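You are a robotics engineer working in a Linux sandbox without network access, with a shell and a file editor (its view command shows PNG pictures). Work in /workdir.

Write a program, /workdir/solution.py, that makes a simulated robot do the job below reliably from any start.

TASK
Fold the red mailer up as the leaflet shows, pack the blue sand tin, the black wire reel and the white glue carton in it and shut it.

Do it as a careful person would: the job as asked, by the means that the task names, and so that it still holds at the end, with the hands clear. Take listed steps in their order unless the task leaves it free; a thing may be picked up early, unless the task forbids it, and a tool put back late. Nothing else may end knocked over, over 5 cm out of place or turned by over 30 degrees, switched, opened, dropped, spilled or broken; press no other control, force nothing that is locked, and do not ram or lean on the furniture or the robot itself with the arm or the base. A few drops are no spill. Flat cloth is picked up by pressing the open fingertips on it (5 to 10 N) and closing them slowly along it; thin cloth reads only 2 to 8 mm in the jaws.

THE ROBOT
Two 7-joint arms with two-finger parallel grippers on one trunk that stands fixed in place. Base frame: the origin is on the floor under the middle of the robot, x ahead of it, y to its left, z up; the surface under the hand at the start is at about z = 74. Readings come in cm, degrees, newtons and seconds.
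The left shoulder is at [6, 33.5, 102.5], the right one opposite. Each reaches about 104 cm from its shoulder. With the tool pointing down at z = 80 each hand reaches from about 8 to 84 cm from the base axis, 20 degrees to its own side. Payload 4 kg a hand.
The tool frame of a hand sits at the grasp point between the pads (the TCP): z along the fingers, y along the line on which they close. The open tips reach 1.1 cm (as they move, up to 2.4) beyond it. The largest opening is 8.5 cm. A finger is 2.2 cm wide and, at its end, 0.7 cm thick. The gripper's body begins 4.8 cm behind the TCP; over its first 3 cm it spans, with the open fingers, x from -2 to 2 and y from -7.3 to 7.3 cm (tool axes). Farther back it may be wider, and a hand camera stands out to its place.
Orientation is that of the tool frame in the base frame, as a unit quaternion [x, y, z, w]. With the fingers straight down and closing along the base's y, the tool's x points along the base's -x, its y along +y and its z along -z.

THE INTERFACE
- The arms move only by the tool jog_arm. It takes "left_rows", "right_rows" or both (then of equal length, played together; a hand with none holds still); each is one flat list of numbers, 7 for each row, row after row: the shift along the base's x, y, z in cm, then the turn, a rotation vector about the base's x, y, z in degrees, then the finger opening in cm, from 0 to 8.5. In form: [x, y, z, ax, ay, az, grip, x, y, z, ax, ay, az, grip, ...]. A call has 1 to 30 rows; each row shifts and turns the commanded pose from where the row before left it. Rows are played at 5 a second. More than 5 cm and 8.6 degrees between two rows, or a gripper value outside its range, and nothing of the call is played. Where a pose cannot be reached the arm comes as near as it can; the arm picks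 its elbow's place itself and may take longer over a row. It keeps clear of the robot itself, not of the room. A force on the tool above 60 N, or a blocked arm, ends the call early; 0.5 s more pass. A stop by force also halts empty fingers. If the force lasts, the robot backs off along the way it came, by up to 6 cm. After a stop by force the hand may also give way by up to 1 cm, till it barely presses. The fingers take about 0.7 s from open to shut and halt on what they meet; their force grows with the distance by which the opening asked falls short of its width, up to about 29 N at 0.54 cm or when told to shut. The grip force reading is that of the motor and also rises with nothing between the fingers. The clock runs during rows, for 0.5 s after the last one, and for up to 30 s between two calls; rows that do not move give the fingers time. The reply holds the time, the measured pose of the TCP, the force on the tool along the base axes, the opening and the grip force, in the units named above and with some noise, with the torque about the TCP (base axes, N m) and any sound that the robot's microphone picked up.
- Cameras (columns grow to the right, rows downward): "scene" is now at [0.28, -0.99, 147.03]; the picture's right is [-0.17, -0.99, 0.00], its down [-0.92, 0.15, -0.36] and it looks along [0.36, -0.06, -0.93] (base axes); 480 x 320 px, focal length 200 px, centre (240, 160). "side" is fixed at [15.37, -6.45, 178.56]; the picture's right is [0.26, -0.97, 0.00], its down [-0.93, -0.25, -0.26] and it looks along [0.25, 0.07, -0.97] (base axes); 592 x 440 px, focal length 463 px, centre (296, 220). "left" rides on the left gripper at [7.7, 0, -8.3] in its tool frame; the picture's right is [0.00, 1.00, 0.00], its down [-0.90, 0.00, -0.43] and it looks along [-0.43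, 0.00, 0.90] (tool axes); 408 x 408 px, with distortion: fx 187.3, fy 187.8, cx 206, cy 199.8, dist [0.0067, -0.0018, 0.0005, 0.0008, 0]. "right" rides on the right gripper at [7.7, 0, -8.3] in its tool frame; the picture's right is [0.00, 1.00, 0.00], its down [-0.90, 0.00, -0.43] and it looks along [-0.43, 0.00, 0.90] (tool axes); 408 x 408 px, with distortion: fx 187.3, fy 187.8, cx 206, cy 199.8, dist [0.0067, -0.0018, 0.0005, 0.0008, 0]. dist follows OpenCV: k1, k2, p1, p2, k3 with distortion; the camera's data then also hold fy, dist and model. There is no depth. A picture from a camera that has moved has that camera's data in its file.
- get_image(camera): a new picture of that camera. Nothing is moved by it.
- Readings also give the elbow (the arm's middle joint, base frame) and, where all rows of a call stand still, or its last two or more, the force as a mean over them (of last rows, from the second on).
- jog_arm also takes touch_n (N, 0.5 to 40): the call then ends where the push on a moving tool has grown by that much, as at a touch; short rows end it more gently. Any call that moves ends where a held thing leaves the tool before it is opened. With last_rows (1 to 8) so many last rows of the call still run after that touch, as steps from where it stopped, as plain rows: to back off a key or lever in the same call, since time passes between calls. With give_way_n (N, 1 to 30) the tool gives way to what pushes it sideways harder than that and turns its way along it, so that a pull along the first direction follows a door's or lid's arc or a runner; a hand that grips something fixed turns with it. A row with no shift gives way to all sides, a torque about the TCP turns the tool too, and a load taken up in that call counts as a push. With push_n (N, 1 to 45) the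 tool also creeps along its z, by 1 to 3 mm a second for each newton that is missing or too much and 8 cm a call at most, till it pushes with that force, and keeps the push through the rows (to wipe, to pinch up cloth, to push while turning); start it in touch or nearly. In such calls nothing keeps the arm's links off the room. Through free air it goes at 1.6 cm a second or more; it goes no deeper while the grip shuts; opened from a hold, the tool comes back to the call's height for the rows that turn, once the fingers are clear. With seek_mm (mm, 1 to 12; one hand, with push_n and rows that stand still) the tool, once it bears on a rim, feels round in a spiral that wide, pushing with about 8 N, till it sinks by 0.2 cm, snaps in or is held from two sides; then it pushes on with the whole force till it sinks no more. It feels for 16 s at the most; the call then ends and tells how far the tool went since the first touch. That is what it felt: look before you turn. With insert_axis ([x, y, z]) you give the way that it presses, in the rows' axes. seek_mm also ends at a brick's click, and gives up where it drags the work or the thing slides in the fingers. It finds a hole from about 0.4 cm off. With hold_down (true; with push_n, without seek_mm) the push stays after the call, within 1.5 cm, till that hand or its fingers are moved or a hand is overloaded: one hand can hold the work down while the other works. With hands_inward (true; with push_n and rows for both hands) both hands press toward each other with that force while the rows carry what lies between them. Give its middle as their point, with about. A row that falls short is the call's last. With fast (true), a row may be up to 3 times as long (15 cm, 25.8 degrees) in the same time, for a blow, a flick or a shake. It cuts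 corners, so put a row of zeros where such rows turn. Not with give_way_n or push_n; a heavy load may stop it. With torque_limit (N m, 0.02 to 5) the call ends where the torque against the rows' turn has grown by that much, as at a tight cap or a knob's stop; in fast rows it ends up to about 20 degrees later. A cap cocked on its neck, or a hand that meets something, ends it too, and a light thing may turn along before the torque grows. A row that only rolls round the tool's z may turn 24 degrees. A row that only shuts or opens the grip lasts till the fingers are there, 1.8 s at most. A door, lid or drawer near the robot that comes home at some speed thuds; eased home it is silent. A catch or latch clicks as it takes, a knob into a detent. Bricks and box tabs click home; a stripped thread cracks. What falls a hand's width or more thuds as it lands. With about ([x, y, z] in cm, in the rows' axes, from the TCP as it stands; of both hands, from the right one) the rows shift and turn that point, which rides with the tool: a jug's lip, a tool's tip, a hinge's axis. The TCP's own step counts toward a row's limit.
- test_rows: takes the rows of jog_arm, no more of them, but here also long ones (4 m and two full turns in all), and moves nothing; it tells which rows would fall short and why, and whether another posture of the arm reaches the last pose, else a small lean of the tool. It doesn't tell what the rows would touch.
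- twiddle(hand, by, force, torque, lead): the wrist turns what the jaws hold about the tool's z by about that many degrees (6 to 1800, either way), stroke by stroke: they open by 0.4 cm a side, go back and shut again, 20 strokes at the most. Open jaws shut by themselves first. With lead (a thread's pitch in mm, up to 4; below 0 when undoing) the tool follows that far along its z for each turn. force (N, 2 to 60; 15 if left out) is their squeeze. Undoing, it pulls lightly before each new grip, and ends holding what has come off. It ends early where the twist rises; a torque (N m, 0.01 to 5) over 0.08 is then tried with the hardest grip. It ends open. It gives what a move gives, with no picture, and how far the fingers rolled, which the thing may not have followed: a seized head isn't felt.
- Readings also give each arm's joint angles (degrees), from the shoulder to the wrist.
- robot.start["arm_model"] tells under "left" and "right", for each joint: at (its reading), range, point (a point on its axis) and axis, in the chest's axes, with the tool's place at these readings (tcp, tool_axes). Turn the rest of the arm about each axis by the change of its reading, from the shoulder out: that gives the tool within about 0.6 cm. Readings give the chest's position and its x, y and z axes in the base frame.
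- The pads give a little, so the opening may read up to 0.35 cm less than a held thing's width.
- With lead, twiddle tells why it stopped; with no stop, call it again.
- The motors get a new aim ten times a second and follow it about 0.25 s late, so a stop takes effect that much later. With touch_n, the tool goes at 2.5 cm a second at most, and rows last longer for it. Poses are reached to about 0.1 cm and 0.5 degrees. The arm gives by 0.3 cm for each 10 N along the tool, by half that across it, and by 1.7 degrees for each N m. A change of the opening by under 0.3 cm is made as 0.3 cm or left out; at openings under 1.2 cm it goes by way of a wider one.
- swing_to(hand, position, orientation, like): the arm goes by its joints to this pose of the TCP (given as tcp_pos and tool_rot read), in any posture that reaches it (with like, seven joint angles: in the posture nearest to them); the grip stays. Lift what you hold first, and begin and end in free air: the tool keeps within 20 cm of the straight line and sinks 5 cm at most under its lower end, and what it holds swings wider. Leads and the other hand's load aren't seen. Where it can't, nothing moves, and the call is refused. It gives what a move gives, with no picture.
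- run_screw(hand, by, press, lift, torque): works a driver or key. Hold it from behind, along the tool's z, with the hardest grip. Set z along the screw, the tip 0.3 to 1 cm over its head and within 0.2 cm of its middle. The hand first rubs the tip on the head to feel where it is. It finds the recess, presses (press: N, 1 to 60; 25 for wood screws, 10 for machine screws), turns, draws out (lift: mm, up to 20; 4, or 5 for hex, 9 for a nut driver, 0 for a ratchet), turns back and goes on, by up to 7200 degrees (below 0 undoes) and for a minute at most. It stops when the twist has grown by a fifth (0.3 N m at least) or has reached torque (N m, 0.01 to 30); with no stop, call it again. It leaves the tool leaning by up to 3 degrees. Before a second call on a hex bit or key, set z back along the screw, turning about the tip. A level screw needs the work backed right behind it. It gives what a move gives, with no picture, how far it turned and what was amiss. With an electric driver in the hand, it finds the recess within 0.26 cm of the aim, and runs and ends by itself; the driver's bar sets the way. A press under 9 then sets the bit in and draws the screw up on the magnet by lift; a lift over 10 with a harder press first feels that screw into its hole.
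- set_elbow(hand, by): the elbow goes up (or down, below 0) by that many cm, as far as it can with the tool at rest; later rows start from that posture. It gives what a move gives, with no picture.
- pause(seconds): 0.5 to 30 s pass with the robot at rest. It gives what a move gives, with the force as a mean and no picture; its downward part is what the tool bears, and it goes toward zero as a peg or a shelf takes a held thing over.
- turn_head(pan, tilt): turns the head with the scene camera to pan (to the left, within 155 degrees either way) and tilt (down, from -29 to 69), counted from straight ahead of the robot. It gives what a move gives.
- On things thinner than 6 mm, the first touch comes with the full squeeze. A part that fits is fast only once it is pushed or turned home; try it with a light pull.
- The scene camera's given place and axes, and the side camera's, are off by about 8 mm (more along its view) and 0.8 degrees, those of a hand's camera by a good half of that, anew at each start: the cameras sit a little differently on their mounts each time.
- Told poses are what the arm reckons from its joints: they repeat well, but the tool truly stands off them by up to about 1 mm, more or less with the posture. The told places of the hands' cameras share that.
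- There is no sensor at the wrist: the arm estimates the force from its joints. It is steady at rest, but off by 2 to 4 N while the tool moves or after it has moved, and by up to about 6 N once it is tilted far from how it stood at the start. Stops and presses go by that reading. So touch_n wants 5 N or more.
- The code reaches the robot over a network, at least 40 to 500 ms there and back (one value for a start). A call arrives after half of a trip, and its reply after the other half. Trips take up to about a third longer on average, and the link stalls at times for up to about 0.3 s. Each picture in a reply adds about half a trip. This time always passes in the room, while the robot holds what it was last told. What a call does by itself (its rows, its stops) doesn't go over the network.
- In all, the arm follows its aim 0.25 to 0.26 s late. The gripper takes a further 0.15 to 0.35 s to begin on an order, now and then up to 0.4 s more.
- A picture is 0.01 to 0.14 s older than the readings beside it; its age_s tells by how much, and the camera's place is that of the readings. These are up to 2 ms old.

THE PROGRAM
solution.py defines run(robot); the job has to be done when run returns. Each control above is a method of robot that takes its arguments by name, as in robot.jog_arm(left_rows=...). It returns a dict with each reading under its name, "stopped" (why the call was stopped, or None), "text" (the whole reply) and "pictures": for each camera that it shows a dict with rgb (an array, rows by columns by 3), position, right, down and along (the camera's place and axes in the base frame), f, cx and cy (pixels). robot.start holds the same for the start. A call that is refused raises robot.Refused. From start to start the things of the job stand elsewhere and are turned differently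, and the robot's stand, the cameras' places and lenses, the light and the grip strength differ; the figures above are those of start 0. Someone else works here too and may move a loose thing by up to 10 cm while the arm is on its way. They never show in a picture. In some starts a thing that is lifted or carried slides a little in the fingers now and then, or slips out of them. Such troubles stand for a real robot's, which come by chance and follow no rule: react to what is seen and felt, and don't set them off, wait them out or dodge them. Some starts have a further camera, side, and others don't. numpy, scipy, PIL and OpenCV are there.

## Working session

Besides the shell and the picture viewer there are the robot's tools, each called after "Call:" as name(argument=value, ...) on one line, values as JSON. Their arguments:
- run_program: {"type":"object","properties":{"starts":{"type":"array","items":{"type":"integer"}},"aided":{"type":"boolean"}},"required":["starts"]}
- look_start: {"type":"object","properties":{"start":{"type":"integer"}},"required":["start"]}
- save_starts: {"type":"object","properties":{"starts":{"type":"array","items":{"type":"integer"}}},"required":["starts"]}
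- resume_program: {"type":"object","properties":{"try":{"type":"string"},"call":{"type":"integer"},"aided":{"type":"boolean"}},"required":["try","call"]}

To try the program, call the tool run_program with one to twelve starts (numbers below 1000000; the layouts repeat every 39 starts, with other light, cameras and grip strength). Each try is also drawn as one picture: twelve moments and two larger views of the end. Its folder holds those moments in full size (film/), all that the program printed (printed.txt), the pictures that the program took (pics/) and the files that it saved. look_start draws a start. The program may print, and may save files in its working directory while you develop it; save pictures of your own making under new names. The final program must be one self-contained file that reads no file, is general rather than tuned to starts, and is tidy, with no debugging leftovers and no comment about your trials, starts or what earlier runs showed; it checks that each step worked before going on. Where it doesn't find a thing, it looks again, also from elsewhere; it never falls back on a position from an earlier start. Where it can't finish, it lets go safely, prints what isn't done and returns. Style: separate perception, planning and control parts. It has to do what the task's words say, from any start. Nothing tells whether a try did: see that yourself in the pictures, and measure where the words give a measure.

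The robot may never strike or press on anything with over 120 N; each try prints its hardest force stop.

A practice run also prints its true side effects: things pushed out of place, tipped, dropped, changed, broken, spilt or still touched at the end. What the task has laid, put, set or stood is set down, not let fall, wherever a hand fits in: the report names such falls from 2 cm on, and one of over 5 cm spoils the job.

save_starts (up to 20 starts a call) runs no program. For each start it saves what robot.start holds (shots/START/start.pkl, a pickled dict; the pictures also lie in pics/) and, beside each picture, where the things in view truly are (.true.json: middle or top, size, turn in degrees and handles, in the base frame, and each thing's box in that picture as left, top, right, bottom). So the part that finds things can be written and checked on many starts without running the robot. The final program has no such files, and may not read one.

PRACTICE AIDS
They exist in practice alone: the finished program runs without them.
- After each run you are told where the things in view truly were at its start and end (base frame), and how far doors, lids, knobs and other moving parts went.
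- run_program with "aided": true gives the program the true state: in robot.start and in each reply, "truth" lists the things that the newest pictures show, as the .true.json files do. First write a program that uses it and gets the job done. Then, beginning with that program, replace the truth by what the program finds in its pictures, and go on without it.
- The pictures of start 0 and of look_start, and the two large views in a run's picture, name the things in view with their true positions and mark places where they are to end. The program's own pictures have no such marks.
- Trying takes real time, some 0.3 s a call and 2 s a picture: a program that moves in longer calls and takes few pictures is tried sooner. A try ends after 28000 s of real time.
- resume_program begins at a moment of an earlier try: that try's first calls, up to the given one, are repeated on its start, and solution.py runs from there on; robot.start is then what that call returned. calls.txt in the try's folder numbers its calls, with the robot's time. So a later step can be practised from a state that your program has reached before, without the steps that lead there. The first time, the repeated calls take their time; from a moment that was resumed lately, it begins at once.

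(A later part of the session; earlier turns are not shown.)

```bash
cd /workdir; cat p2.py; cat t2.py; cat t1.py
```

```text
def corner(R,n,g=0):
    """Offset from the middle of the tips to the tip corner that leads along n."""
    x,y,z=R.as_matrix().T; return 1.1*np.clip(x@n*6,-1,1)*x+(0.6+g/2)*np.clip(y@n*6,-1,1)*y
class Side:
    """Mirror helper: by and turns are given for the box's left side."""
    def __init__(m,d,s):
        m.d=d; m.s=s; k=s*(1 if cs(d.psi)[0]>0 else -1); m.a,m.b=('left','right')[::k]
    def P(m,tip,turn=0,lx=0,ly=0,g=0,n=None,sign=1):
        s=m.s*sign; R=ori(turn,lx,ly); t=np.array(tip,float)
        if n is not None: t=t-corner(R,np.array(n,float),g)
        return m.d.W(t*[1,s,1],ori(turn*s,lx,ly*s),g)
    def Q(m,*a,**k): return m.P(*a,sign=-1,**k)
    def go(m,a=None,b=None,**k): return m.d.move(**{m.a:a,m.b:b},**k)
DOWN=(0,0,-1)
def front(d,s,pres=(2.0,)):
    m=Side(d,s); P,Q=m.P,m.Q; Y=-2.5
    H=lambda x,z:Q([x,-Y,z],0,10,40,n=DOWN)
    def A(a,pre,lean,hc=0.14):
        c,n=cs(a); u,v=cs(lean); return P([-5.65-(5.77-pre)*c-1.1*u+hc*v,Y,0.14+(5.77-pre*(a>20))*n-1.1*v-hc*u],0,-lean)
    m.go(P([-13.6,Y,10]),H(2,10))
    for pre in pres:
        m.go(P([-13.6,Y,0.8]),H(2,0.8)); m.go(P([-13.6,Y,-0.1]),H(1.4,-1.8),step=0.6); d.log('touch')
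        m.go([A(0,0.0,0,0.18),A(0,pre,pre*1.5)],[H(1.4,-1.8),H(1.4-pre*0.3,-1.8)],step=0.4); d.log(f'in {pre} {fm(d.lean(m.a),1)}')
        m.go([A(a,pre,l) for a,l in ((2,7),(4,12),(6,16),(9,18),(13,18),(18,18))]+[A(a,min(pre,p),l) for a,p,l in ((25,1.5,14),(32,1.2,10),(40,1.0,5),(50,0.9,0),(56,0.8,0))]); d.log('lift')
        up=d.T['front wall']['now']>30
        m.go([P([-13,Y,4.5]),P([-13.6,5 if up else Y,0.8])],H(1.4,-1.8 if up else 0.8)); d.log('rel',''); d.frame()
        if up: break
    else: raise SystemExit
    def F(a,r=4.7,push=0.2):
        c,n=cs(a); v=np.array([n,0,c]); return P(np.array([-5.65-r*c,5,0.14+r*n])+(push-0.14)*v,n=v)
    B=lambda a,pre,h:P([-5.65-(5.77-pre)*cs(a)[0]-1.1,5,-h+5.8*cs(a)[1]])
    m.go([P([-13.4,5,0.2]),B(12,0.7,1.05)]+[B(a,0.8,1.3) for a in range(22,93,10)]+[F(a) for a in range(100,165,10)]+[F(165,push=1.2)]); d.pause(6); d.log('press')
    m.go([F(a) for a in range(160,89,-10)]+[P([-9.5,5,4.7]),P([-9.5,5,12])]); m.go(None,Q([2,4,12],0,10,40)); d.log('front','')
def grip_front(d,s,turn=-90,y=3,ly=0):
    m=Side(d,s); d.frame(); G=lambda z,g,x=-5.65:m.P([x,y,z],turn,0,ly,g=g)
    m.go([G(12,5),G(3.5,5)]); m.go(G(2.2,0),hold=4); d.log('grip'); return G
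def carry(d,s,*goals,by=3):
    m=Side(d,s); K=[]
    for x,y,psi in goals:
        o0,p0=d.o.copy(),d.psi; n=max(4,int(abs(psi-p0)/8))
        for f in np.arange(1,n+1)/n:
            d.o=o0+f*(np.array([x,y,TABLE])-o0); d.psi=p0+f*(psi-p0); d.F=Rot.from_euler('z',d.psi,degrees=True); K.append(m.P([-5.65,by,2.3],-90))
    m.go(K,step=2,deg=5); d.log('carried'); return m
def break_back(d,s):
    m=Side(d,s); P,Q=m.P,m.Q; H=lambda z:Q([9.8,5,z],0,0,35,n=DOWN)
    m.go(None,[H(12),H(0.8),H(-0.9)]); d.log('hold')
    U=lambda a:P(np.array([5.65-11.3*cs(a)[0],3,0.14+11.3*cs(a)[1]])+2.06*np.array([cs(a*0.25)[1],0,cs(a*0.25)[0]]),-90,lx=a*0.25)
    m.go([U(a) for a in range(10,71,10)]); d.pause(3); d.log('up')
    m.go(None,[H(1),Q([9.8,18,8],0,0,35),Q([8,24,14],0,0,35)]); m.go([U(a) for a in range(60,-1,-10)]); d.log('down')
    m.go(P([-5.65,3,3.5],-90,g=4),hold=2); m.go(P([-5.65,5,13],-90,g=4)); d.log('free')
def back(d,s):
    m=Side(d,s); P,Q=m.P,m.Q; d.frame()
    H=lambda z:Q([-2,7.5,z],90,-5,33,n=DOWN)
    def S(a,r=12.4,y=10.8,ly=55,push=0,turn=-80):
        c,n=cs(a); v=np.array([-n,0,c]); return P(np.array([5.65+r*c,y,0.14+r*n])+(push-0.14)*v,turn,-8*(ly>25),ly,n=v)
    m.go([P([0,22,14],-90,-8,30),P([17,20,8],-90,-8,55),P([17.5,17,1.8],-90,-8,55)],[Q([-2,18,14],90,0,30),H(10),H(0.8),H(-1.3)]); d.log('ready')
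    m.go([P([17.5,10.8,1.8],-90,-8,55)]+[S(a) for a in range(20,109,8)]); d.pause(3); d.log('115')
    m.go([S(a) for a in range(100,49,-10)]); d.log('rel')
    H2=lambda z:Q([-1,14.3,z],0,0,35,n=DOWN)
    m.go(None,[H(3),Q([-1,14.3,6],90,0,25),H2(6),H2(0.8),H2(-1.4)]); d.frame()
    up=[S(a,turn=np.interp(a,[70,120],[-80,0])) for a in range(60,126,10)]+[S(128,9,8,42,0,0),S(132,6.5,6,30,0,0)]+[S(a,4.7,4.5,15,0,0) for a in (135,145,155)]
    m.go(up,step=2.5); d.log('slid',m.a[0])
    m.go(S(165,4.7,4.5,15,1.2,0),step=0.6); d.pause(6); d.log('press')
    m.go(up[:0:-1]+[P([11,20,14],-60,-8,45)],step=2.5)
    m.go([P([-2,24,16],-40,0,30),P([-2,28,16],0,0,15)],Q([-2,24,16],0,0,15)); d.log('back','')

def turn_round(d,s,x,y):
    m=Side(d,s); d.frame(); m.go(m.P([-7,10,15],-45),m.Q([-2,32,24],0,0,15)); grip_front(d,s,y=-3); x0=min(d.o[0]+6,max(x,d.o[0]))
    carry(d,s,(x0,y,0),(x0,y,180*s),(x,y,180*s),by=-3); m=Side(d,s); let_go(m,0); d.frame(); d.log('turned','')
PARK=dict(tip=[-2,22,15],turn=150,lx=0,ly=15)
LY=18
def HG(m,z=0,g=0,roll=0,ly=LY):
    return m.Q([-5.65,2+z*0.3*(g>0),2.3+z],90,0,ly+roll,g)
def hold(m):
    m.d.frame(); m.go(m.P(**PARK),[HG(m,11,4.5),HG(m,1.2,4.5)]); m.go(None,HG(m),hold=4); m.d.frame(); m.d.log('hold',m.b[0])
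def let_go(m,ly=LY):
    m.go(None,HG(m,1.2,3.5,ly=ly),hold=2); m.go(None,HG(m,11,3.5,ly=ly))
def ears(d,s):
    m=Side(d,s); P=m.P; d.frame()
    for f in (1,-1):
        o=(90,-20 if f>0 else 0,28)
        def E(e,r=4.3):
            c,n=cs(e); v=np.array([-f*c,-n,0]); R=ori(*o)
            return P(np.array([f*(5.65-r*n),9+r*c,1.5])-0.14*v-corner(R,v)*[1,1,0],*o)
        m.go([P([0,19,10],*o),P([f*11.5,17,8],*o),P([f*11.5,13.4,1.5],*o)],step=3)
        m.go([E(e) for e in range(0,151,10)],step=1.5); d.pause(5); d.log('ear',m.a[0])
        m.go([E(e) for e in range(140,59,-10)]+[P([0,16,4],*o),P([0,19,10],*o)],step=2); d.log('  rel','')
def side(d,s):
    m=Side(d,s); d.frame(); T=180
    P=lambda y,z,ly=0,g=0,X=-0.5:m.P([X,y,z],T,0,ly,g)
    def K(y,z,ly,g=0,X=-0.5):
        """The inner tip corner of the inner finger lies at (y, z)."""
        u,v=cs(ly); return P(y+(0.6+g/2)*u,z-(0.6+g/2)*v,ly,g,X)
    m.go([P(24,10,30,0,-3.5),K(22.5,2.2,45,0,-3.5)],HG(m,2.5,roll=4),step=2); d.log('tilt')
    m.go(K(20.3,2.2,45,0,-3.5),step=1.5); m.go(None,HG(m),step=0.7); d.log('under')
    arc=lambda a,r:(9.33+r*cs(a)[0]+0.14*cs(a)[1],0.14+r*cs(a)[1]-0.14*cs(a)[0])
    m.go([K(*arc(a,np.interp(a,[65,87],[10.9,7.9])),45,0,np.interp(a,[40,80],[-3.5,-1.5])) for a in (17,25,33,41,49,57,65,72,78,83,87,90)],step=1.5); d.log('outer')
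    def C(b,r,ly,X=-1.5,h1=91):
        p=np.array([9.33,0.14])+5.8*np.array(cs(h1))+0.67*np.array(cs(h1+min(b,92)))+r*np.array(cs(h1+b)); c,n=cs(h1+b)
        return K(p[0]+0.14*n,p[1]-0.14*c,ly,X=X)
    for b in (20,40,60):
        m.go([C(b-10,1.4,45),C(b,1.4,45)],step=0.3); d.log(f'H2 {b}',m.a[0])
    def I(phi,g=None,r=3.4):
        """The inner finger bears on the inner wall, the outer one stands by the outer wall."""
        c,n=cs(phi); top=cs(min(phi,182)); p=np.array([9.33,5.94])+0.67*np.array(top)+r*np.array([c,n])+0.14*np.array([n,-c])
        ly=min(20,(270-phi)*0.35); u,v=cs(ly)
        if phi<180-ly: p=p+0.6*np.array([u,-v])
        if g is None: g=(9.5-p[0])/u
        return P(p[0]+g/2*u,p[1]-g/2*v,ly,g)
    m.go([C(60,2.3,35),I(148,0)],step=0.5); m.go([I(148,g) for g in (0.6,1.2,1.8,2.4,3,3.6,4.2)],hold=2); d.log('flat',m.a[0])
    m.go([I(a,4.3) for a in (160,170,180)]+[I(a) for a in (190,200,210)],step=0.35,deg=3); d.log('over',m.a[0])
    m.go([I(a,r=np.interp(a,[210,250],[3.4,4.9])) for a in range(215,251,5)],step=0.25,deg=3); d.log('narrow',m.a[0])
    Z=1.15; p,R,g=P(8.6,Z,0,1.8); m.go((p,R,0),hold=4,step=0.3); d.log('pinch',m.a[0])
    G=lambda y,z,ly:P(y,z,ly,1.0)[:2]+(0,)
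    m.go([G(8.8,Z+0.15,4),G(9,Z+0.15,0),G(9,Z,-2),G(9,Z,0)],step=0.3,deg=2,hold=2); d.log('wiggle',m.a[0])
    m.go(G(9,0.55,0),step=0.3,hold=2); d.log('stroke',m.a[0])
    m.go(P(9,1.2,0,3.2),hold=3); d.log('open')
    m.go([P(9,10,0,3.2),m.P(**PARK)]); d.log('side','')
def slide(d,s,x,y):
    m=Side(d,s); d.o=np.array([x,y,TABLE]); m.go(None,HG(m,0.05),step=2); d.log('slid','')
ITEMS=(('blue sand tin',5.0,(2.3,-3.9),8,12),('black wire reel',4.8,(2.3,2.7),-2,12),('white glue carton',6.6,(-2.7,0),0,-5))
def pack(d):
    d.frame(); d.pic('scene'); d.pic('side')
    for n,w,(bx,by),tilt,lean in ITEMS:
        t=d.T[n]; c=np.array([*t['centre'][:2],75.0]); tau=(d.T['refill goods board']['yaw']+180)%180-90
        R=Rot.from_euler('z',tau,degrees=True)*ori(0,lean); grip=c+[0,0,1.1]-Rot.from_euler('z',tau,degrees=True).apply([0.75*np.tan(np.radians(lean)),0,0])
        K=lambda z,g:(grip+[0,0,z]-R.apply([0,0,reach(w)]),R,g)
        op=min(8.5,w+1.8); d.move(right=[K(12,op),K(3,op)]); d.move(right=K(0,op),step=1.5); d.move(right=K(0,w-0.5),hold=4)
        print(n,d.r['right_gripper_width'],d.r['right_gripper_force']); d.move(right=K(11,w-0.5),step=2.5); d.pause(1); print(' load',d.r['right_contact_force'])
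        T=Rot.from_euler('x',-tilt,degrees=True); Rb=T*ori(180,-lean); base=np.array([bx,by,0.3+w/2*abs(np.sin(np.radians(tilt)))])+T.apply([0.75*np.tan(np.radians(lean)),0,1.1])
        B=lambda z,g:(d.o+d.F.apply(base+[0,0,z]-Rb.apply([0,0,reach(w)])),d.F*Rb,g)
        pre=B(9,w-0.5); over=(pre[0]+d.F.apply([-3-bx,0,0]),)+pre[1:]; side_=(over[0]+d.F.apply([0,16,0]),)+pre[1:]
        d.move(right=[side_,over,pre,B(1,w-0.5)],step=3); d.move(right=B(0,w-0.5),step=0.5); d.move(right=B(0,w+0.6),hold=3); d.log('set','r')
        d.move(right=[B(9,w+0.6),over[:2]+(w+0.6,),side_[:2]+(w+0.6,)],step=3); t=d.T[n]; print('  in box',fm(d.F.inv().apply(np.array(t['centre'])-d.o),1),t.get('tilt'))
def tuck(d,s,top=112):
    m=Side(d,s); d.frame()
    def G(t,y=6.0,g=0,r=3.2):
        T=Rot.from_euler('y',-t,degrees=True); p=np.array([5.65,y*s,16.91])+T.apply([0,0,r]); return d.W(p,T*ori(-90*s,0,82*s),g)
    m.go([m.P([3,24,20],-150,0,45,4),G(0,16,4),G(0,6,4)]); m.go(G(0),hold=4); d.log('tuck grip',m.a[0])
    m.go([G(t) for t in np.linspace(0,top,15)[1:]],deg=6); d.log('tuck',m.a[0])
    m.go([G(t) for t in np.linspace(top,60,8)[1:]]); m.go(G(60,g=2.5),hold=3); m.go([G(60,16,2.5),m.P([7,20,13],-90,0,70)]); d.log('rel','')
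def wing(d,s,top=155):
    m=Side(d,s); d.frame(); LEAN=70
    def V(w,g=None,r=3.6,out=0):
        c,n=cs(w); x=5.65-r*n+0.14*c+0.6*np.clip((100-w)/20,0,1); y=8.21+r*c+0.14*n+out
        if g is None: g=min(4.3,5.85-x)
        return m.P([x+g/2,y+1.1*cs(LEAN)[0],10.3-1.1*cs(LEAN)[1]],-90,0,LEAN,g)
    m.go([V(-25,4.3,out=8),V(-25,4.3)],step=3); m.go([V(w,4.3) for w in range(-10,101,10)],step=0.7); d.log('wing',m.a[0])
    m.go([V(w) for w in np.linspace(100,top,9)[1:]],step=0.3); d.pause(4); d.log('over',m.a[0])
    m.go([V(w) for w in np.linspace(top,100,7)[1:]]+[V(80,4.3),V(70,4.3,out=8)],step=0.7); m.go(m.P(**PARK)); d.log('rel','')
def close(d,s):
    m=Side(d,s); d.frame(); Y=0
    def V(phi,t,a,r,gap=0,up=0):
        e=np.array([-cs(phi)[0],cs(phi)[1]]); et=np.array([-cs(phi-t)[0],cs(phi-t)[1]]); H=np.array([5.65,5.95])+10.96*e
        p1=H-a*e+0.14*np.array([e[1],-e[0]]); p2=H+r*et+0.14*np.array([et[1],-et[0]]); v=p1-p2; c=(p1+p2)/2
        return m.P([c[0],Y,c[1]+up],90,-np.degrees(np.arctan2(v[1],v[0])),0,np.linalg.norm(v)+gap)
    B=lambda x,y,z:m.Q([x,y,z],150,15,50,n=(-1,0,0))
    m.go([m.P([0,16,26],120,10,10,6),V(90,90,1.8,3.3,2,8),V(90,90,1.8,3.3,2,1)],[B(10,20,12),B(9,Y,3.5),B(5.9,Y,3.5)],step=3)
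    m.go(V(90,95,1.8,3.3),step=0.5,hold=2); d.log('V')
    for K in ((70,98,2.0,3.3),(50,104,2.4,3.2),(33,114,3.0,2.8),(20,108,3.3,2.4)):
        K0=np.array(last if 'last' in dir() else (90,95,1.8,3.3),float); last=K
        m.go([V(*(K0+(np.array(K)-K0)*f)) for f in np.arange(1,7)/6],step=0.8,deg=4); d.log(f'V{K[0]}')
    m.go(V(20,108,3.3,2.4,1.5),hold=3); d.log('open'); m.go(V(20,108,3.3,2.4,1.5,6)); d.log('off','')
    D=lambda z:m.P([-3,Y,z],90)
    m.go([D(17),D(12),D(6.6)],step=1.5); m.go(D(5.6),step=0.4); d.pause(3); d.log('press'); m.go([D(14),m.P(**PARK)],[B(9,Y,3.5),B(10,20,12)]); d.log('shut',''); d.pause(10); d.log('later','')
def run(robot):
    d=Dev(robot); d.frame(); W=d.W
    s=1 if np.hypot(*(d.o[:2]+d.F.apply([-13,0,0])[:2]-[6,33.5]))>42 else -1
    m=Side(d,s)
    d.swing(m.a,m.P([-8,10,25])); d.swing(m.b,m.Q([3,18,25]))
    front(d,s,(1.2,1.6,2.0,2.4,2.8)); grip_front(d,s); carry(d,s,(min(d.o[0],max(52,d.o[0]-3)),14,0)); break_back(d,s); back(d,1)
    turn_round(d,1,max(48,d.o[0]),15)
    m=Side(d,1); hold(m); ears(d,1); let_go(m)
    m=Side(d,-1); hold(m); ears(d,-1); m.go(m.P(**PARK)); d.pic(m.a); side(d,-1); d.pic(m.a); let_go(m)
    m=Side(d,1); hold(m); side(d,1); let_go(m); m.go(None,m.Q(**PARK)); d.pic('left'); d.pic('right')
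PRESET=({'front wall':(90,162),'back wall':(89,162),'ear':(89,146),'outer wall':(90,100),'wall top':(90,100),'inner wall':(90,100)},('left','right'))
SIMKW=dict(pose=(50,3,180))
def run(robot):
    d=Dev(robot); d.frame(); m=Side(d,1); d.swing(m.a,m.P(**PARK)); d.swing(m.b,m.Q(**PARK))
    pack(d)
    m=Side(d,1); hold(m); tuck(d,1); wing(d,1); let_go(m)
    m=Side(d,-1); hold(m); m.go(m.P([7,22,13],-120,0,50)); wing(d,-1); let_go(m); m.go(None,m.Q(**PARK))
    close(d,-1)
```

```bash
cd /workdir; cat sim.py
```

```text
"""Local replica of the robot and the mailer (for path design only)."""
import numpy as np, mujoco, pickle, json, glob, cv2, copy
from scipy.spatial.transform import Rotation as Rot
from PIL import Image
exec(open('/workdir/arm.py').read().split("if __name__")[0])
T=0.28
def rect(x0,x1,y0,y1): return [(x0,y0),(x1,y0),(x1,y1),(x0,y1)]
def mir(P,sx=1,sy=1): return [(x*sx,y*sy) for x,y in P]
EAR=[(5.98,9),(11.27,9),(11.27,11.8),(9.7,14.15),(5.98,14.15)]
WING=[(11.8,8.21),(12.4,9.7),(13.7,11.3),(15.2,12.4),(16.8,13.1),(20.1,13.1),(21.75,8.21)]
TUCK=[(22.42,-7.65),(26,-7.65),(27.05,-7.2),(27.5,-6.1),(27.5,6.1),(27.05,7.2),(26,7.65),(22.42,7.65)]
PAN={'base':(None,rect(-5.65,5.65,-9.33,9.33),None,None,0),
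 'front wall':('base',rect(-11.42,-5.65,-9,9),(-5.65,0),(0,1,0),18),
 'back wall':('base',rect(5.65,11.46,-9,9),(5.65,0),(0,-1,0),18),
 'lid':('back wall',rect(11.46,22.42,-8.21,8.21),(11.46,0),(0,-1,0),16.4),
 'tuck flap':('lid',TUCK,(22.42,0),(0,-1,0),15.3)}
for n,s in(('left',1),('right',-1)):
    PAN[n+' front ear']=('front wall',mir(EAR,-1,s),(-8.6,9*s),(s,0,0),5.3)
    PAN[n+' back ear']=('back wall',mir(EAR,1,s),(8.6,9*s),(s,0,0),5.3)
    PAN[n+' lid wing']=('lid',mir(WING,1,s),(16.8,8.21*s),(s,0,0),9.9)
    PAN[n+' outer wall']=('base',mir(rect(-5.65,5.65,9.33,15.13),1,s),(0,9.33*s),(s,0,0),11.3)
    PAN[n+' wall top']=(n+' outer wall',mir(rect(-5.3,5.3,15.13,15.8),1,s),(0,15.13*s),(s,0,0),11)
    PAN[n+' inner wall']=(n+' wall top',mir([(-5.3,15.8),(5.3,15.8),(5.05,21.35),(-5.05,21.35)],1,s),(0,15.8*s),(s,0,0),10.6)
def S(v,k=.01): return ' '.join(f'{x*k:.6g}' for x in np.ravel(v))
def prism(P,a,b,axis):
    return [np.insert(np.array(p,float),axis,c) for p in P for c in (a,b)]
def truth0(s):
    D={}
    for f in glob.glob(f'/workdir/shots/{s}/pics/*.true.json'):
        for t in json.load(open(f))['things']: D[t['name']]=t
    return D
class Refused(Exception): pass
class Sim:
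    Refused=Refused
    def __init__(s,no,mu=0.33,ty=0.0105,keep=0.495,lag=0.25,pose=None,seed=0):
        s.no=no; s.s0=pickle.load(open(f'/workdir/shots/{no%39}/start.pkl','rb')); D=truth0(no%39); s.keep=keep; s.lag=lag
        c=D['red mailer']['centre']; psi=D['red mailer']['yaw']+90; s.E=E=json.load(open('/workdir/edges.json'))[str(no%39)]
        if pose: c=pose[:2]; psi=pose[2]
        meshes=[]
        def mesh(V): meshes.append(f'<mesh name="m{len(meshes)}" vertex="{S(V)}"/>'); return f'm{len(meshes)-1}'
        def body(n):
            par,P,h,ax,L=PAN[n]; P=np.array(P,float); A=abs(cv2.contourArea(P.astype(np.float32))); m=max(A*0.045e-3,1e-3)
            col=f'rgba="0.72 0.16 0.15 1" friction="{mu}" priority="2" mass="{m}" solref="0.004 1" solimp="0.98 0.995 0.001" name="{n}"'
            if len(P)==4: lo,hi=P.min(0),P.max(0); lo=lo+(0.12 if 'inner' in n else 0)*np.array([1,0]); hi=hi-(0.12 if 'inner' in n else 0)*np.array([1,0]); g=f'<geom type="box" pos="{S([*(lo+hi)/2,0])}" size="{S([*(hi-lo)/2,T/2])}" {col}/>'
            else: g=f'<geom type="mesh" mesh="{mesh(prism(P,-T/2,T/2,2))}" {col}/>'
            if par: j=f'<body name="{n}"><joint name="{n}" pos="{S([*h,0])}" axis="{S(ax,1)}" armature="2e-5" damping="{2e-4*L}" frictionloss="{0.115*ty*L}" solreffriction="0.004 1" solimpfriction="0.999 0.9999 0.001" range="-100 178"/>'
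            else: j=f'<body name="base" pos="{S([c[0],c[1],74+T/2])}" euler="0 0 {psi}"><freejoint/>'
            return j+g+''.join(body(k) for k,v in PAN.items() if v[0]==n)+'</body>'
        blank=body('base')
        fol=mesh(prism([(-1.95,3.7),(-1.45,3.7),(-1.25,1.2),(-1.95,1.2)],-0.8,0.8,0)); fol2=mesh(prism([(-2.35,1.3),(-1.15,1.35),(0.5,0.35),(0.4,-0.45),(-2.2,0.1)],-1.35,1.35,0))
        link=mesh(prism([(-.45,.4),(.45,-.4),(4.1,4.1),(3.3,4.75)],-1.95,1.95,0)); coup=mesh(prism([(4.9,-.97),(5.5,-.9),(5.6,3.6),(3.9,4.0),(1.7,-.6)],-1.35,1.35,0))
        def hand(h,bit):
            dark=f'rgba="0.05 0.05 0.05 1" contype="{bit}" conaffinity="{7-bit}" mass="0.001" friction="0.7" priority="1" solref="0.004 1" solimp="0.95 0.99 0.001"'
            f=''
            for k in(0,1):
                f+=f'''<body pos="0 0 -0.1384" euler="0 0 {180*k}"><body pos="0 0.0132 0.0609" gravcomp="1"><joint name="{h}a{k}" axis="1 0 0" armature="0.003" damping="0.15" range="-1 47"/>
                <geom name="{h} link{k}" type="mesh" mesh="{link}" {dark}/>
                <body pos="0 0.055 0.0375" gravcomp="1"><joint name="{h}b{k}" pos="0 -0.018 0.0065" axis="1 0 0" armature="0.003"/>
                <geom name="{h} pad{k}" type="box" pos="0 -0.0225 0.03227" size="0.011 0.003 0.01875" {dark.replace('0.05 0.05 0.05','0.2 0.2 0.2')}/>
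                <geom name="{h} prong{k}" type="mesh" mesh="{fol}" {dark}/><geom name="{h} knuckle{k}" type="mesh" mesh="{fol2}" {dark}/>
                <geom name="{h} coupler{k}" type="box" pos="0 0.004 -0.018" euler="12 0 0" size="0.0135 0.005 0.02" {dark}/></body></body></body>'''
            return f'''<body name="{h}" gravcomp="1"><inertial pos="0 0 0" mass="3" diaginertia=".02 .02 .02"/>
            {''.join(f'<joint name="{h}{i}" type="slide" axis="{S(np.eye(3)[i],1)}" stiffness="1500" damping="160"/>' for i in range(3))}<joint name="{h}r" type="ball" stiffness="34" damping="3"/>
            <body gravcomp="1"><geom name="{h} palm" type="cylinder" pos="0 0 -0.105" size="0.0375 0.041" {dark}/><geom name="{h} driver" type="box" pos="0 0 -0.076" size="0.0135 0.062 0.012" {dark}/>
            <geom name="{h} camera" type="box" pos="0.081 0 -0.100" euler="0 -25 0" size="0.021 0.021 0.013" {dark}/><geom name="{h} mount" type="box" pos="0.05 0 -0.135" size="0.04 0.02 0.01" {dark}/>
            <geom name="{h} wrist" type="capsule" fromto="0 0 -0.19 0 0 -0.31" size="0.047" {dark.replace('0.05 0.05 0.05','0.85 0.85 0.85')}/></body>{f}</body>'''
        b=D.get('refill goods board')
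        if b is None:
            tt=[D.get(k) for k in('blue sand tin','black wire reel','white glue carton')]; t=next((x for x in tt if x),None); b={'centre':[c[0],-25],'yaw':t['yaw'] if t else 90}
        ya=np.radians(b['yaw']); u=np.array([-np.sin(ya),np.cos(ya)]); bc=np.array(b['centre'][:2])
        goods=f'<body name="refill goods board" pos="{S([*bc,74.5])}" euler="0 0 {b["yaw"]}"><freejoint/><geom name="board" type="box" size=".05 .11 .005" mass=".15" rgba=".7 .55 .35 1"/></body>'
        for n,o,g,hh in(('blue sand tin',-7.3,'type="cylinder" size=".025 .0155" mass=".1" rgba=".1 .2 .6 1"',1.55),('black wire reel',.3,'type="cylinder" size=".024 .013" mass=".06" rgba=".08 .08 .08 1"',1.3),('white glue carton',7.4,'type="box" size=".033 .016 .013" mass=".04" rgba=".9 .9 .88 1"',1.3)):
            goods+=f'<body name="{n}" pos="{S([*(bc+o*u),75+hh])}" euler="0 0 {b["yaw"]}"><freejoint/><geom name="{n}" {g} friction=".6" solref=".004 1"/></body>'
        eq=''.join(f'<joint joint1="{h}a0" joint2="{h}a1" solref=".004 1" solimp=".99 .999 .001"/>'+''.join(f'<joint joint1="{h}b{k}" joint2="{h}a{k}" polycoef="0 -1 0 0 0" solref=".004 1" solimp=".99 .999 .001"/>' for k in(0,1)) for h in('left','right'))
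        eq+=''.join(f'<connect name="{n}" body1="{n} inner wall" body2="base" anchor="{S([0,21.35*y,0])}" active="false" solref=".004 1" solimp=".98 .995 .001"/>' for n,y in(('left',1),('right',-1)))
        hs=hand('left',2)+hand('right',4)
        xml=f'''<mujoco><option timestep="0.002" integrator="implicitfast" cone="elliptic" impratio="10"/><asset>{''.join(meshes)}</asset>
        <worldbody><geom name="table" type="box" pos="{S([E+40,20,72])}" size=".4 .7 .02" friction="{mu}" solref=".004 1" solimp=".98 .995 .001" rgba=".25 .42 .33 1"/><geom name="floor" type="plane" size="3 3 1" rgba=".6 .52 .42 1"/>
        <geom name="leaflet" type="box" pos="{S([E+55.5,12,87])}" euler="0 36 0" size=".002 .21 .16" rgba=".9 .9 .9 1"/>{blank}{goods}{hs}</worldbody><equality>{eq}</equality></mujoco>'''
        s.m=m=mujoco.MjModel.from_xml_string(xml); s.d=d=mujoco.MjData(m)
        for n,y in(('left',1),('right',-1)): m.equality(n).data[3:6]=[0,0.0866*y,0.0025]
        s.names=[n for n in PAN if n!='base']; s.J=np.array([m.joint(n).id for n in s.names]); s.Q=m.jnt_qposadr[s.J]
        s.ty=np.array([PAN[n][4]*ty for n in s.names]); s.rest=np.zeros(len(s.J)); s.D=np.zeros(len(s.J))
        s.H=('left','right'); s.cmd={}; s.g={}; s.ga={}; s.q={}; s.arm={}; s.gq={}
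        for h in s.H:
            s.cmd[h]=(np.array(s.s0[h+'_tcp_pos']),Rot.from_quat(s.s0[h+'_tool_rot'])); s.g[h]=s.ga[h]=8.5; s.gq[h]=[]; s.q[h]=np.array(s.s0[h+'_joint angles']); s.arm[h]=ArmModel(s.s0,h)
            s.aim(h,*s.cmd[h],True)
        s.adr={h:(m.joint(h+'0').qposadr[0],m.joint(h+'a0').qposadr[0],m.joint(h+'a0').dofadr[0],m.joint(h+'a1').dofadr[0]) for h in s.H}
        s.touch={}; s.film=[]; s.calls=0; s.fg={h:0 for h in s.H}; s.warn=set(); s.fmax=0; s.click=False; s.every=None; s.view=None
        mujoco.mj_forward(m,d); s.run(0.1); s.start=s.reply(); s.start['arm_model']=s.s0['arm_model']; s.start['pictures']=s.s0['pictures']
    def aim(s,h,p,R,jump=False):
        a=s.m.joint(h+'0').qposadr[0]; v=np.r_[p/100,R.as_quat(scalar_first=True)]; s.m.qpos_spring[a:a+7]=v
        if jump: s.d.qpos[a:a+7]=v
    def width(s,h):
        a=s.d.qpos[s.adr[h][1]]; return 2*(1.32+3.7*np.cos(a)-4.4*np.sin(a)-0.75)
    def pose(s,h):
        a=s.adr[h][0]; return s.d.qpos[a:a+3]*100,Rot.from_quat(s.d.qpos[a+3:a+7],scalar_first=True)
    def force(s,h):
        a=s.adr[h][0]; v=s.m.joint(h+'0').dofadr[0]; return s.d.qfrc_constraint[v:v+3].copy()
    def tick(s):
        m,d=s.m,s.d; th=np.degrees(d.qpos[s.Q]); s.D=np.maximum(s.D,abs(th)); sb=np.maximum(13,8+s.keep*s.D)
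        s.rest=np.clip(s.rest,th-sb,th+sb); s.rest+=(np.clip(s.rest,th-0.85*sb,th+0.85*sb)-s.rest)*0.01/3.5*(s.D>17); m.qpos_spring[s.Q]=np.radians(s.rest); m.jnt_stiffness[s.J]=s.ty*np.interp(s.D,[14,25],[1.3,1])/np.radians(sb)
        for h in s.H:
            while s.gq[h] and s.gq[h][0][0]<=d.time: s.ga[h]=s.gq[h].pop(0)[1]
            f=np.clip((s.width(h)-(s.ga[h] if s.ga[h]>0.01 else -1))*54,-29,29); s.fg[h]=f
            v=d.qvel[s.adr[h][2]]; d.qfrc_applied[list(s.adr[h][2:])]=f*0.052-np.clip(v-np.clip(v,-1.1,1.1),-.5,.5)*1.0
        mujoco.mj_step(m,d,5)
        for n,y in(('left',1),('right',-1)):
            e=m.equality(n).id
            if not d.eq_active[e]:
                b=d.body(n+' inner wall'); B=d.body('base'); p=B.xmat.reshape(3,3).T@(b.xpos+b.xmat.reshape(3,3)@[0,.2135*y,0]-B.xpos)*100
                if abs(p[1]*y-8.66)<0.2 and p[2]<0.45: d.eq_active[e]=1; s.click=True
        if s.every and d.time>=s.every[0]: s.every[0]+=s.every[1]; s.snap()
    def note(s):
        for c in s.d.contact:
            a,b=s.m.geom(c.geom1).name,s.m.geom(c.geom2).name
            ha,hb=(x.split()[-1].rstrip('01') in('pad','prong','knuckle','link','coupler','palm','driver','camera','mount','wrist') for x in(a,b))
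            if hb and not ha: a,b,ha,hb=b,a,hb,ha
            if ha and not(a.split()[-1][:3]=='pad' and not hb): s.touch[a.rstrip('01')+'~'+b]=1
            elif not ha and ('leaflet' in(a,b) or('board' in(a,b) and (a in PAN or b in PAN))): s.touch[a+'~'+b]=1
    def run(s,t):
        for _ in range(int(round(t/0.01))): s.tick()
    def ik(s,h,p,R):
        A=s.arm[h]; q,e,el=A.solve(s.q[h],p,R,n=12); j=(q-s.q[h]+180)%360-180; q=s.q[h]+j; s.q[h]=q
        if e>0.3: s.warn.add(f'{h} unreachable')
        for i in np.where((q<A.lim[:,0]+5)|(q>A.lim[:,1]-5))[0]: s.warn.add(f'{h} joint{i+1} limit')
        if abs(j).max()>25: s.warn.add(f'{h} joint jump')
        if h=='right' and el[1]<-42: s.warn.add(f'right elbow {el[1]//2*2:.0f}')
        if el[2]<90: s.warn.add(h+' elbow low')
        return el
    def jog_arm(s,left_rows=None,right_rows=None,touch_n=None,**kw):
        rows={h:np.reshape(r,(-1,7)) for h,r in(('left',left_rows),('right',right_rows)) if r is not None}; n=len(next(iter(rows.values()))); stop=None
        for r in rows.values():
            if n>30 or np.linalg.norm(r[:,:3],axis=1).max()>5.001 or np.linalg.norm(r[:,3:6],axis=1).max()>8.6 or r[:,6].min()<0 or r[:,6].max()>8.5: raise Refused('rows')
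        s.run(0.15); F0={h:s.force(h) for h in rows}
        for i in range(n):
            N=20 if not touch_n else max(20,int(max(np.linalg.norm(r[i,:3]) for r in rows.values())/2.5*100))
            if all(not r[i,:6].any() for r in rows.values()): N=max(N,*[int(abs(r[i,6]-s.g[h])/8.5*70+s.lag*100) if r[i,6]!=s.g[h] else 0 for h,r in rows.items()])
            for h,r in rows.items():
                if r[i,6]!=s.g[h]: s.gq[h].append((s.d.time+s.lag,r[i,6])); s.g[h]=r[i,6]
            for k in range(1,N+1):
                if k%2==0:
                    for h,r in rows.items(): s.aim(h,s.cmd[h][0]+r[i,:3]*k/N,Rot.from_rotvec(r[i,3:6]*k/N,degrees=True)*s.cmd[h][1])
                s.tick()
                if k%5==0:
                    for h,r in rows.items():
                        F=s.force(h); s.fmax=max(s.fmax,np.linalg.norm(F)); u=r[i,:3]/(np.linalg.norm(r[i,:3])+1e-9)
                        if np.linalg.norm(F)>60: stop=f'{h}: the force on the tool passed its limit'
                        if touch_n and -(F-F0[h])@u>touch_n: stop=f'{h}: the push grew by as much as was asked'
                    if stop: break
            s.note()
            if stop:
                s.run(0.1)
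                for h in s.H: s.cmd[h]=(s.pose(h)[0].copy(),s.pose(h)[1]); s.aim(h,*s.cmd[h])
                break
            for h,r in rows.items(): s.cmd[h]=(s.cmd[h][0]+r[i,:3],Rot.from_rotvec(r[i,3:6],degrees=True)*s.cmd[h][1]); s.ik(h,*s.cmd[h])
        s.run(0.5); return s.reply(stop)
    def pause(s,seconds): s.run(min(seconds,6)); return s.reply()
    def preset(s,A,latched=()):
        for i,n in enumerate(s.names):
            for k,(a,D) in A.items():
                if n==k or n.endswith(' '+k): s.d.qpos[s.Q[i]]=np.radians(a); s.rest[i]=a if len(str(k)) else a; s.D[i]=D
        for n in latched: s.d.eq_active[s.m.equality(n).id]=1
        mujoco.mj_forward(s.m,s.d)
    def set_elbow(s,hand,by):
        q,e,el=s.arm[hand].solve(s.q[hand],*s.cmd[hand],np.array([0,0,1.]),100); s.q[hand]=q; s.run(.3); return s.reply()
    def turn_head(s,pan,tilt): return s.reply()
    def swing_to(s,hand,position,orientation,like=None):
        p=np.array(position); R=Rot.from_quat(orientation); s.q[hand]=s.arm[hand].solve(like,p,R)[0]; s.cmd[hand]=(p,R); s.aim(hand,p,R,True); s.run(.3); return s.reply()
    def truth(s):
        out=[]; d=s.d
        for n in('base','blue sand tin','black wire reel','white glue carton','refill goods board'):
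            b=d.body(n); M=b.xmat.reshape(3,3); out.append(dict(name='red mailer' if n=='base' else n,centre=list(np.round(b.xpos*100,1)),yaw=round(np.degrees(np.arctan2(M[1,0],M[0,0])))-(90 if n=='base' else 0),tilt=round(np.degrees(np.arccos(min(1,M[2,2]))))))
        return out+[dict(name='red mailer '+n,now=round(float(np.degrees(d.qpos[a])),1)) for n,a in zip(s.names,s.Q)]
    def reply(s,stop=None):
        s.calls+=1; txt=[]
        if s.touch: txt.append('touch: '+', '.join(s.touch))
        if s.warn: txt.append('WARN: '+', '.join(s.warn))
        if s.click: txt.append('sound: a click')
        r=dict(t=s.d.time,stopped=stop,text='\n'.join(txt or['t:']),truth=s.truth(),pictures={}); s.touch={}; s.warn=set(); s.click=False
        for k in('chest position','chest axes','head pan, tilt'): r[k]=s.s0[k]
        for h in s.H:
            p,R=s.pose(h); F=list(s.force(h)); r.update({h+'_tcp_pos':list(p),h+'_tool_rot':list(R.as_quat()),h+'_contact_force':F,h+'_mean force':F,h+'_gripper_width':max(0,s.width(h)),h+'_gripper_force':max(0,s.fg[h]),h+'_joint angles':list(s.q[h]),h+'_elbow':list(s.arm[h].fk(s.q[h])[2][3])})
        return r
    def render(s,c,W,H,skip=()):
        u,v=np.meshgrid(np.arange(W)+.5,np.arange(H)+.5); V=np.array(c['along'])+((u-c['cx'])/c['f'])[...,None]*c['right']+((v-c['cy'])/c['f'])[...,None]*c['down']
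        V=V.reshape(-1,3); V/=np.linalg.norm(V,axis=1)[:,None]; n=len(V); gid=np.zeros(n,np.int32); dist=np.zeros(n); N=np.zeros(3*n)
        for g in skip: s.m.geom(g).group=5
        mujoco.mj_multiRay(s.m,s.d,np.array(c['position'])/100,V.ravel(),np.array([1,1,1,1,1,0],np.uint8),1,-1,gid,dist,N,n,10.0)
        for g in skip: s.m.geom(g).group=0
        N=N.reshape(-1,3); col=s.m.geom_rgba[gid,:3]; sh=0.62+0.25*N@[-.35,.3,.89]+0.2*abs((N*V).sum(1))
        im=np.where(gid[:,None]<0,.7,col*sh[:,None]).reshape(H,W,3); return (np.clip(im,0,1)*255).astype(np.uint8),gid.reshape(H,W)
    def get_image(s,camera):
        r=s.reply()
        if camera in s.H:
            p,R=s.pose(camera); c=dict(position=list(p+R.apply([7.7,0,-8.3])),right=R.apply([0,1,0]),down=R.apply([-.902,0,-.432]),along=R.apply([-.432,0,.902]),f=187.5,cx=204,cy=204); W=H=408
        else: c={k:v for k,v in s.s0['pictures'][camera].items() if k!='rgb'}; H,W=s.s0['pictures'][camera]['rgb'].shape[:2]
        c['rgb']=s.render(c,W,H,[camera+' camera',camera+' mount'] if camera in s.H else ())[0]; r['pictures']={camera:c}; return r
    def snap(s,az=None,el=None,dist=None,W=360,H=280):
        az0,el0,d0=s.view or(200,25,40); az=az0 if az is None else az; el=el0 if el is None else el; dist=dist or d0
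        B=s.d.body('base'); M=B.xmat.reshape(3,3); az=np.radians(az)+np.arctan2(M[1,0],M[0,0]); el=np.radians(el); al=-np.array([np.cos(az)*np.cos(el),np.sin(az)*np.cos(el),np.sin(el)])
        r=np.cross(al,[0,0,1]); r/=np.linalg.norm(r); c=dict(position=B.xpos*100+[0,0,6]-al*dist*2,along=al,right=r,down=np.cross(al,r),f=W*2,cx=W/2,cy=H/2)
        im,g=s.render(c,W,H,['leaflet']); im=(255*(im/255)**.7).astype(np.uint8); e=(g!=np.roll(g,1,0))|(g!=np.roll(g,1,1)); im[e]//=2
        im=np.ascontiguousarray(im); cv2.putText(im,f'{s.d.time:.1f}',(3,14),0,.45,(255,255,0)); s.film.append(im)
    def save_film(s,out='/workdir/v/a.png',cols=4,last=12):
        F=s.film[-last:]
        if not F: return
        F=F+[F[0]*0]*(-len(F)%cols); Image.fromarray(np.vstack([np.hstack(F[i:i+cols]) for i in range(0,len(F),cols)])).save(out)
if __name__=='__main__':
    import sys,time
    t=time.time(); sim=Sim(int(sys.argv[1])); G={'__name__':'sol'}; exec(open('/workdir/solution.py').read(),G)
    if 'PRESET' in G: sim=Sim(int(sys.argv[1]),**G.get('SIMKW',{})); sim.preset(*G['PRESET']); sim.run(.5); sim.start=dict(sim.start,**{k:v for k,v in sim.reply().items() if k=='truth'})
    if len(sys.argv)>2: a=[float(x) for x in sys.argv[2].split(',')]; sim.every=[a[0],a[1]]; sim.view=a[2:] or None
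    try: G['run'](sim)
    finally: sim.save_film(); print('real',round(time.time()-t),'sim',round(sim.d.time),'fmax',round(sim.fmax))
```

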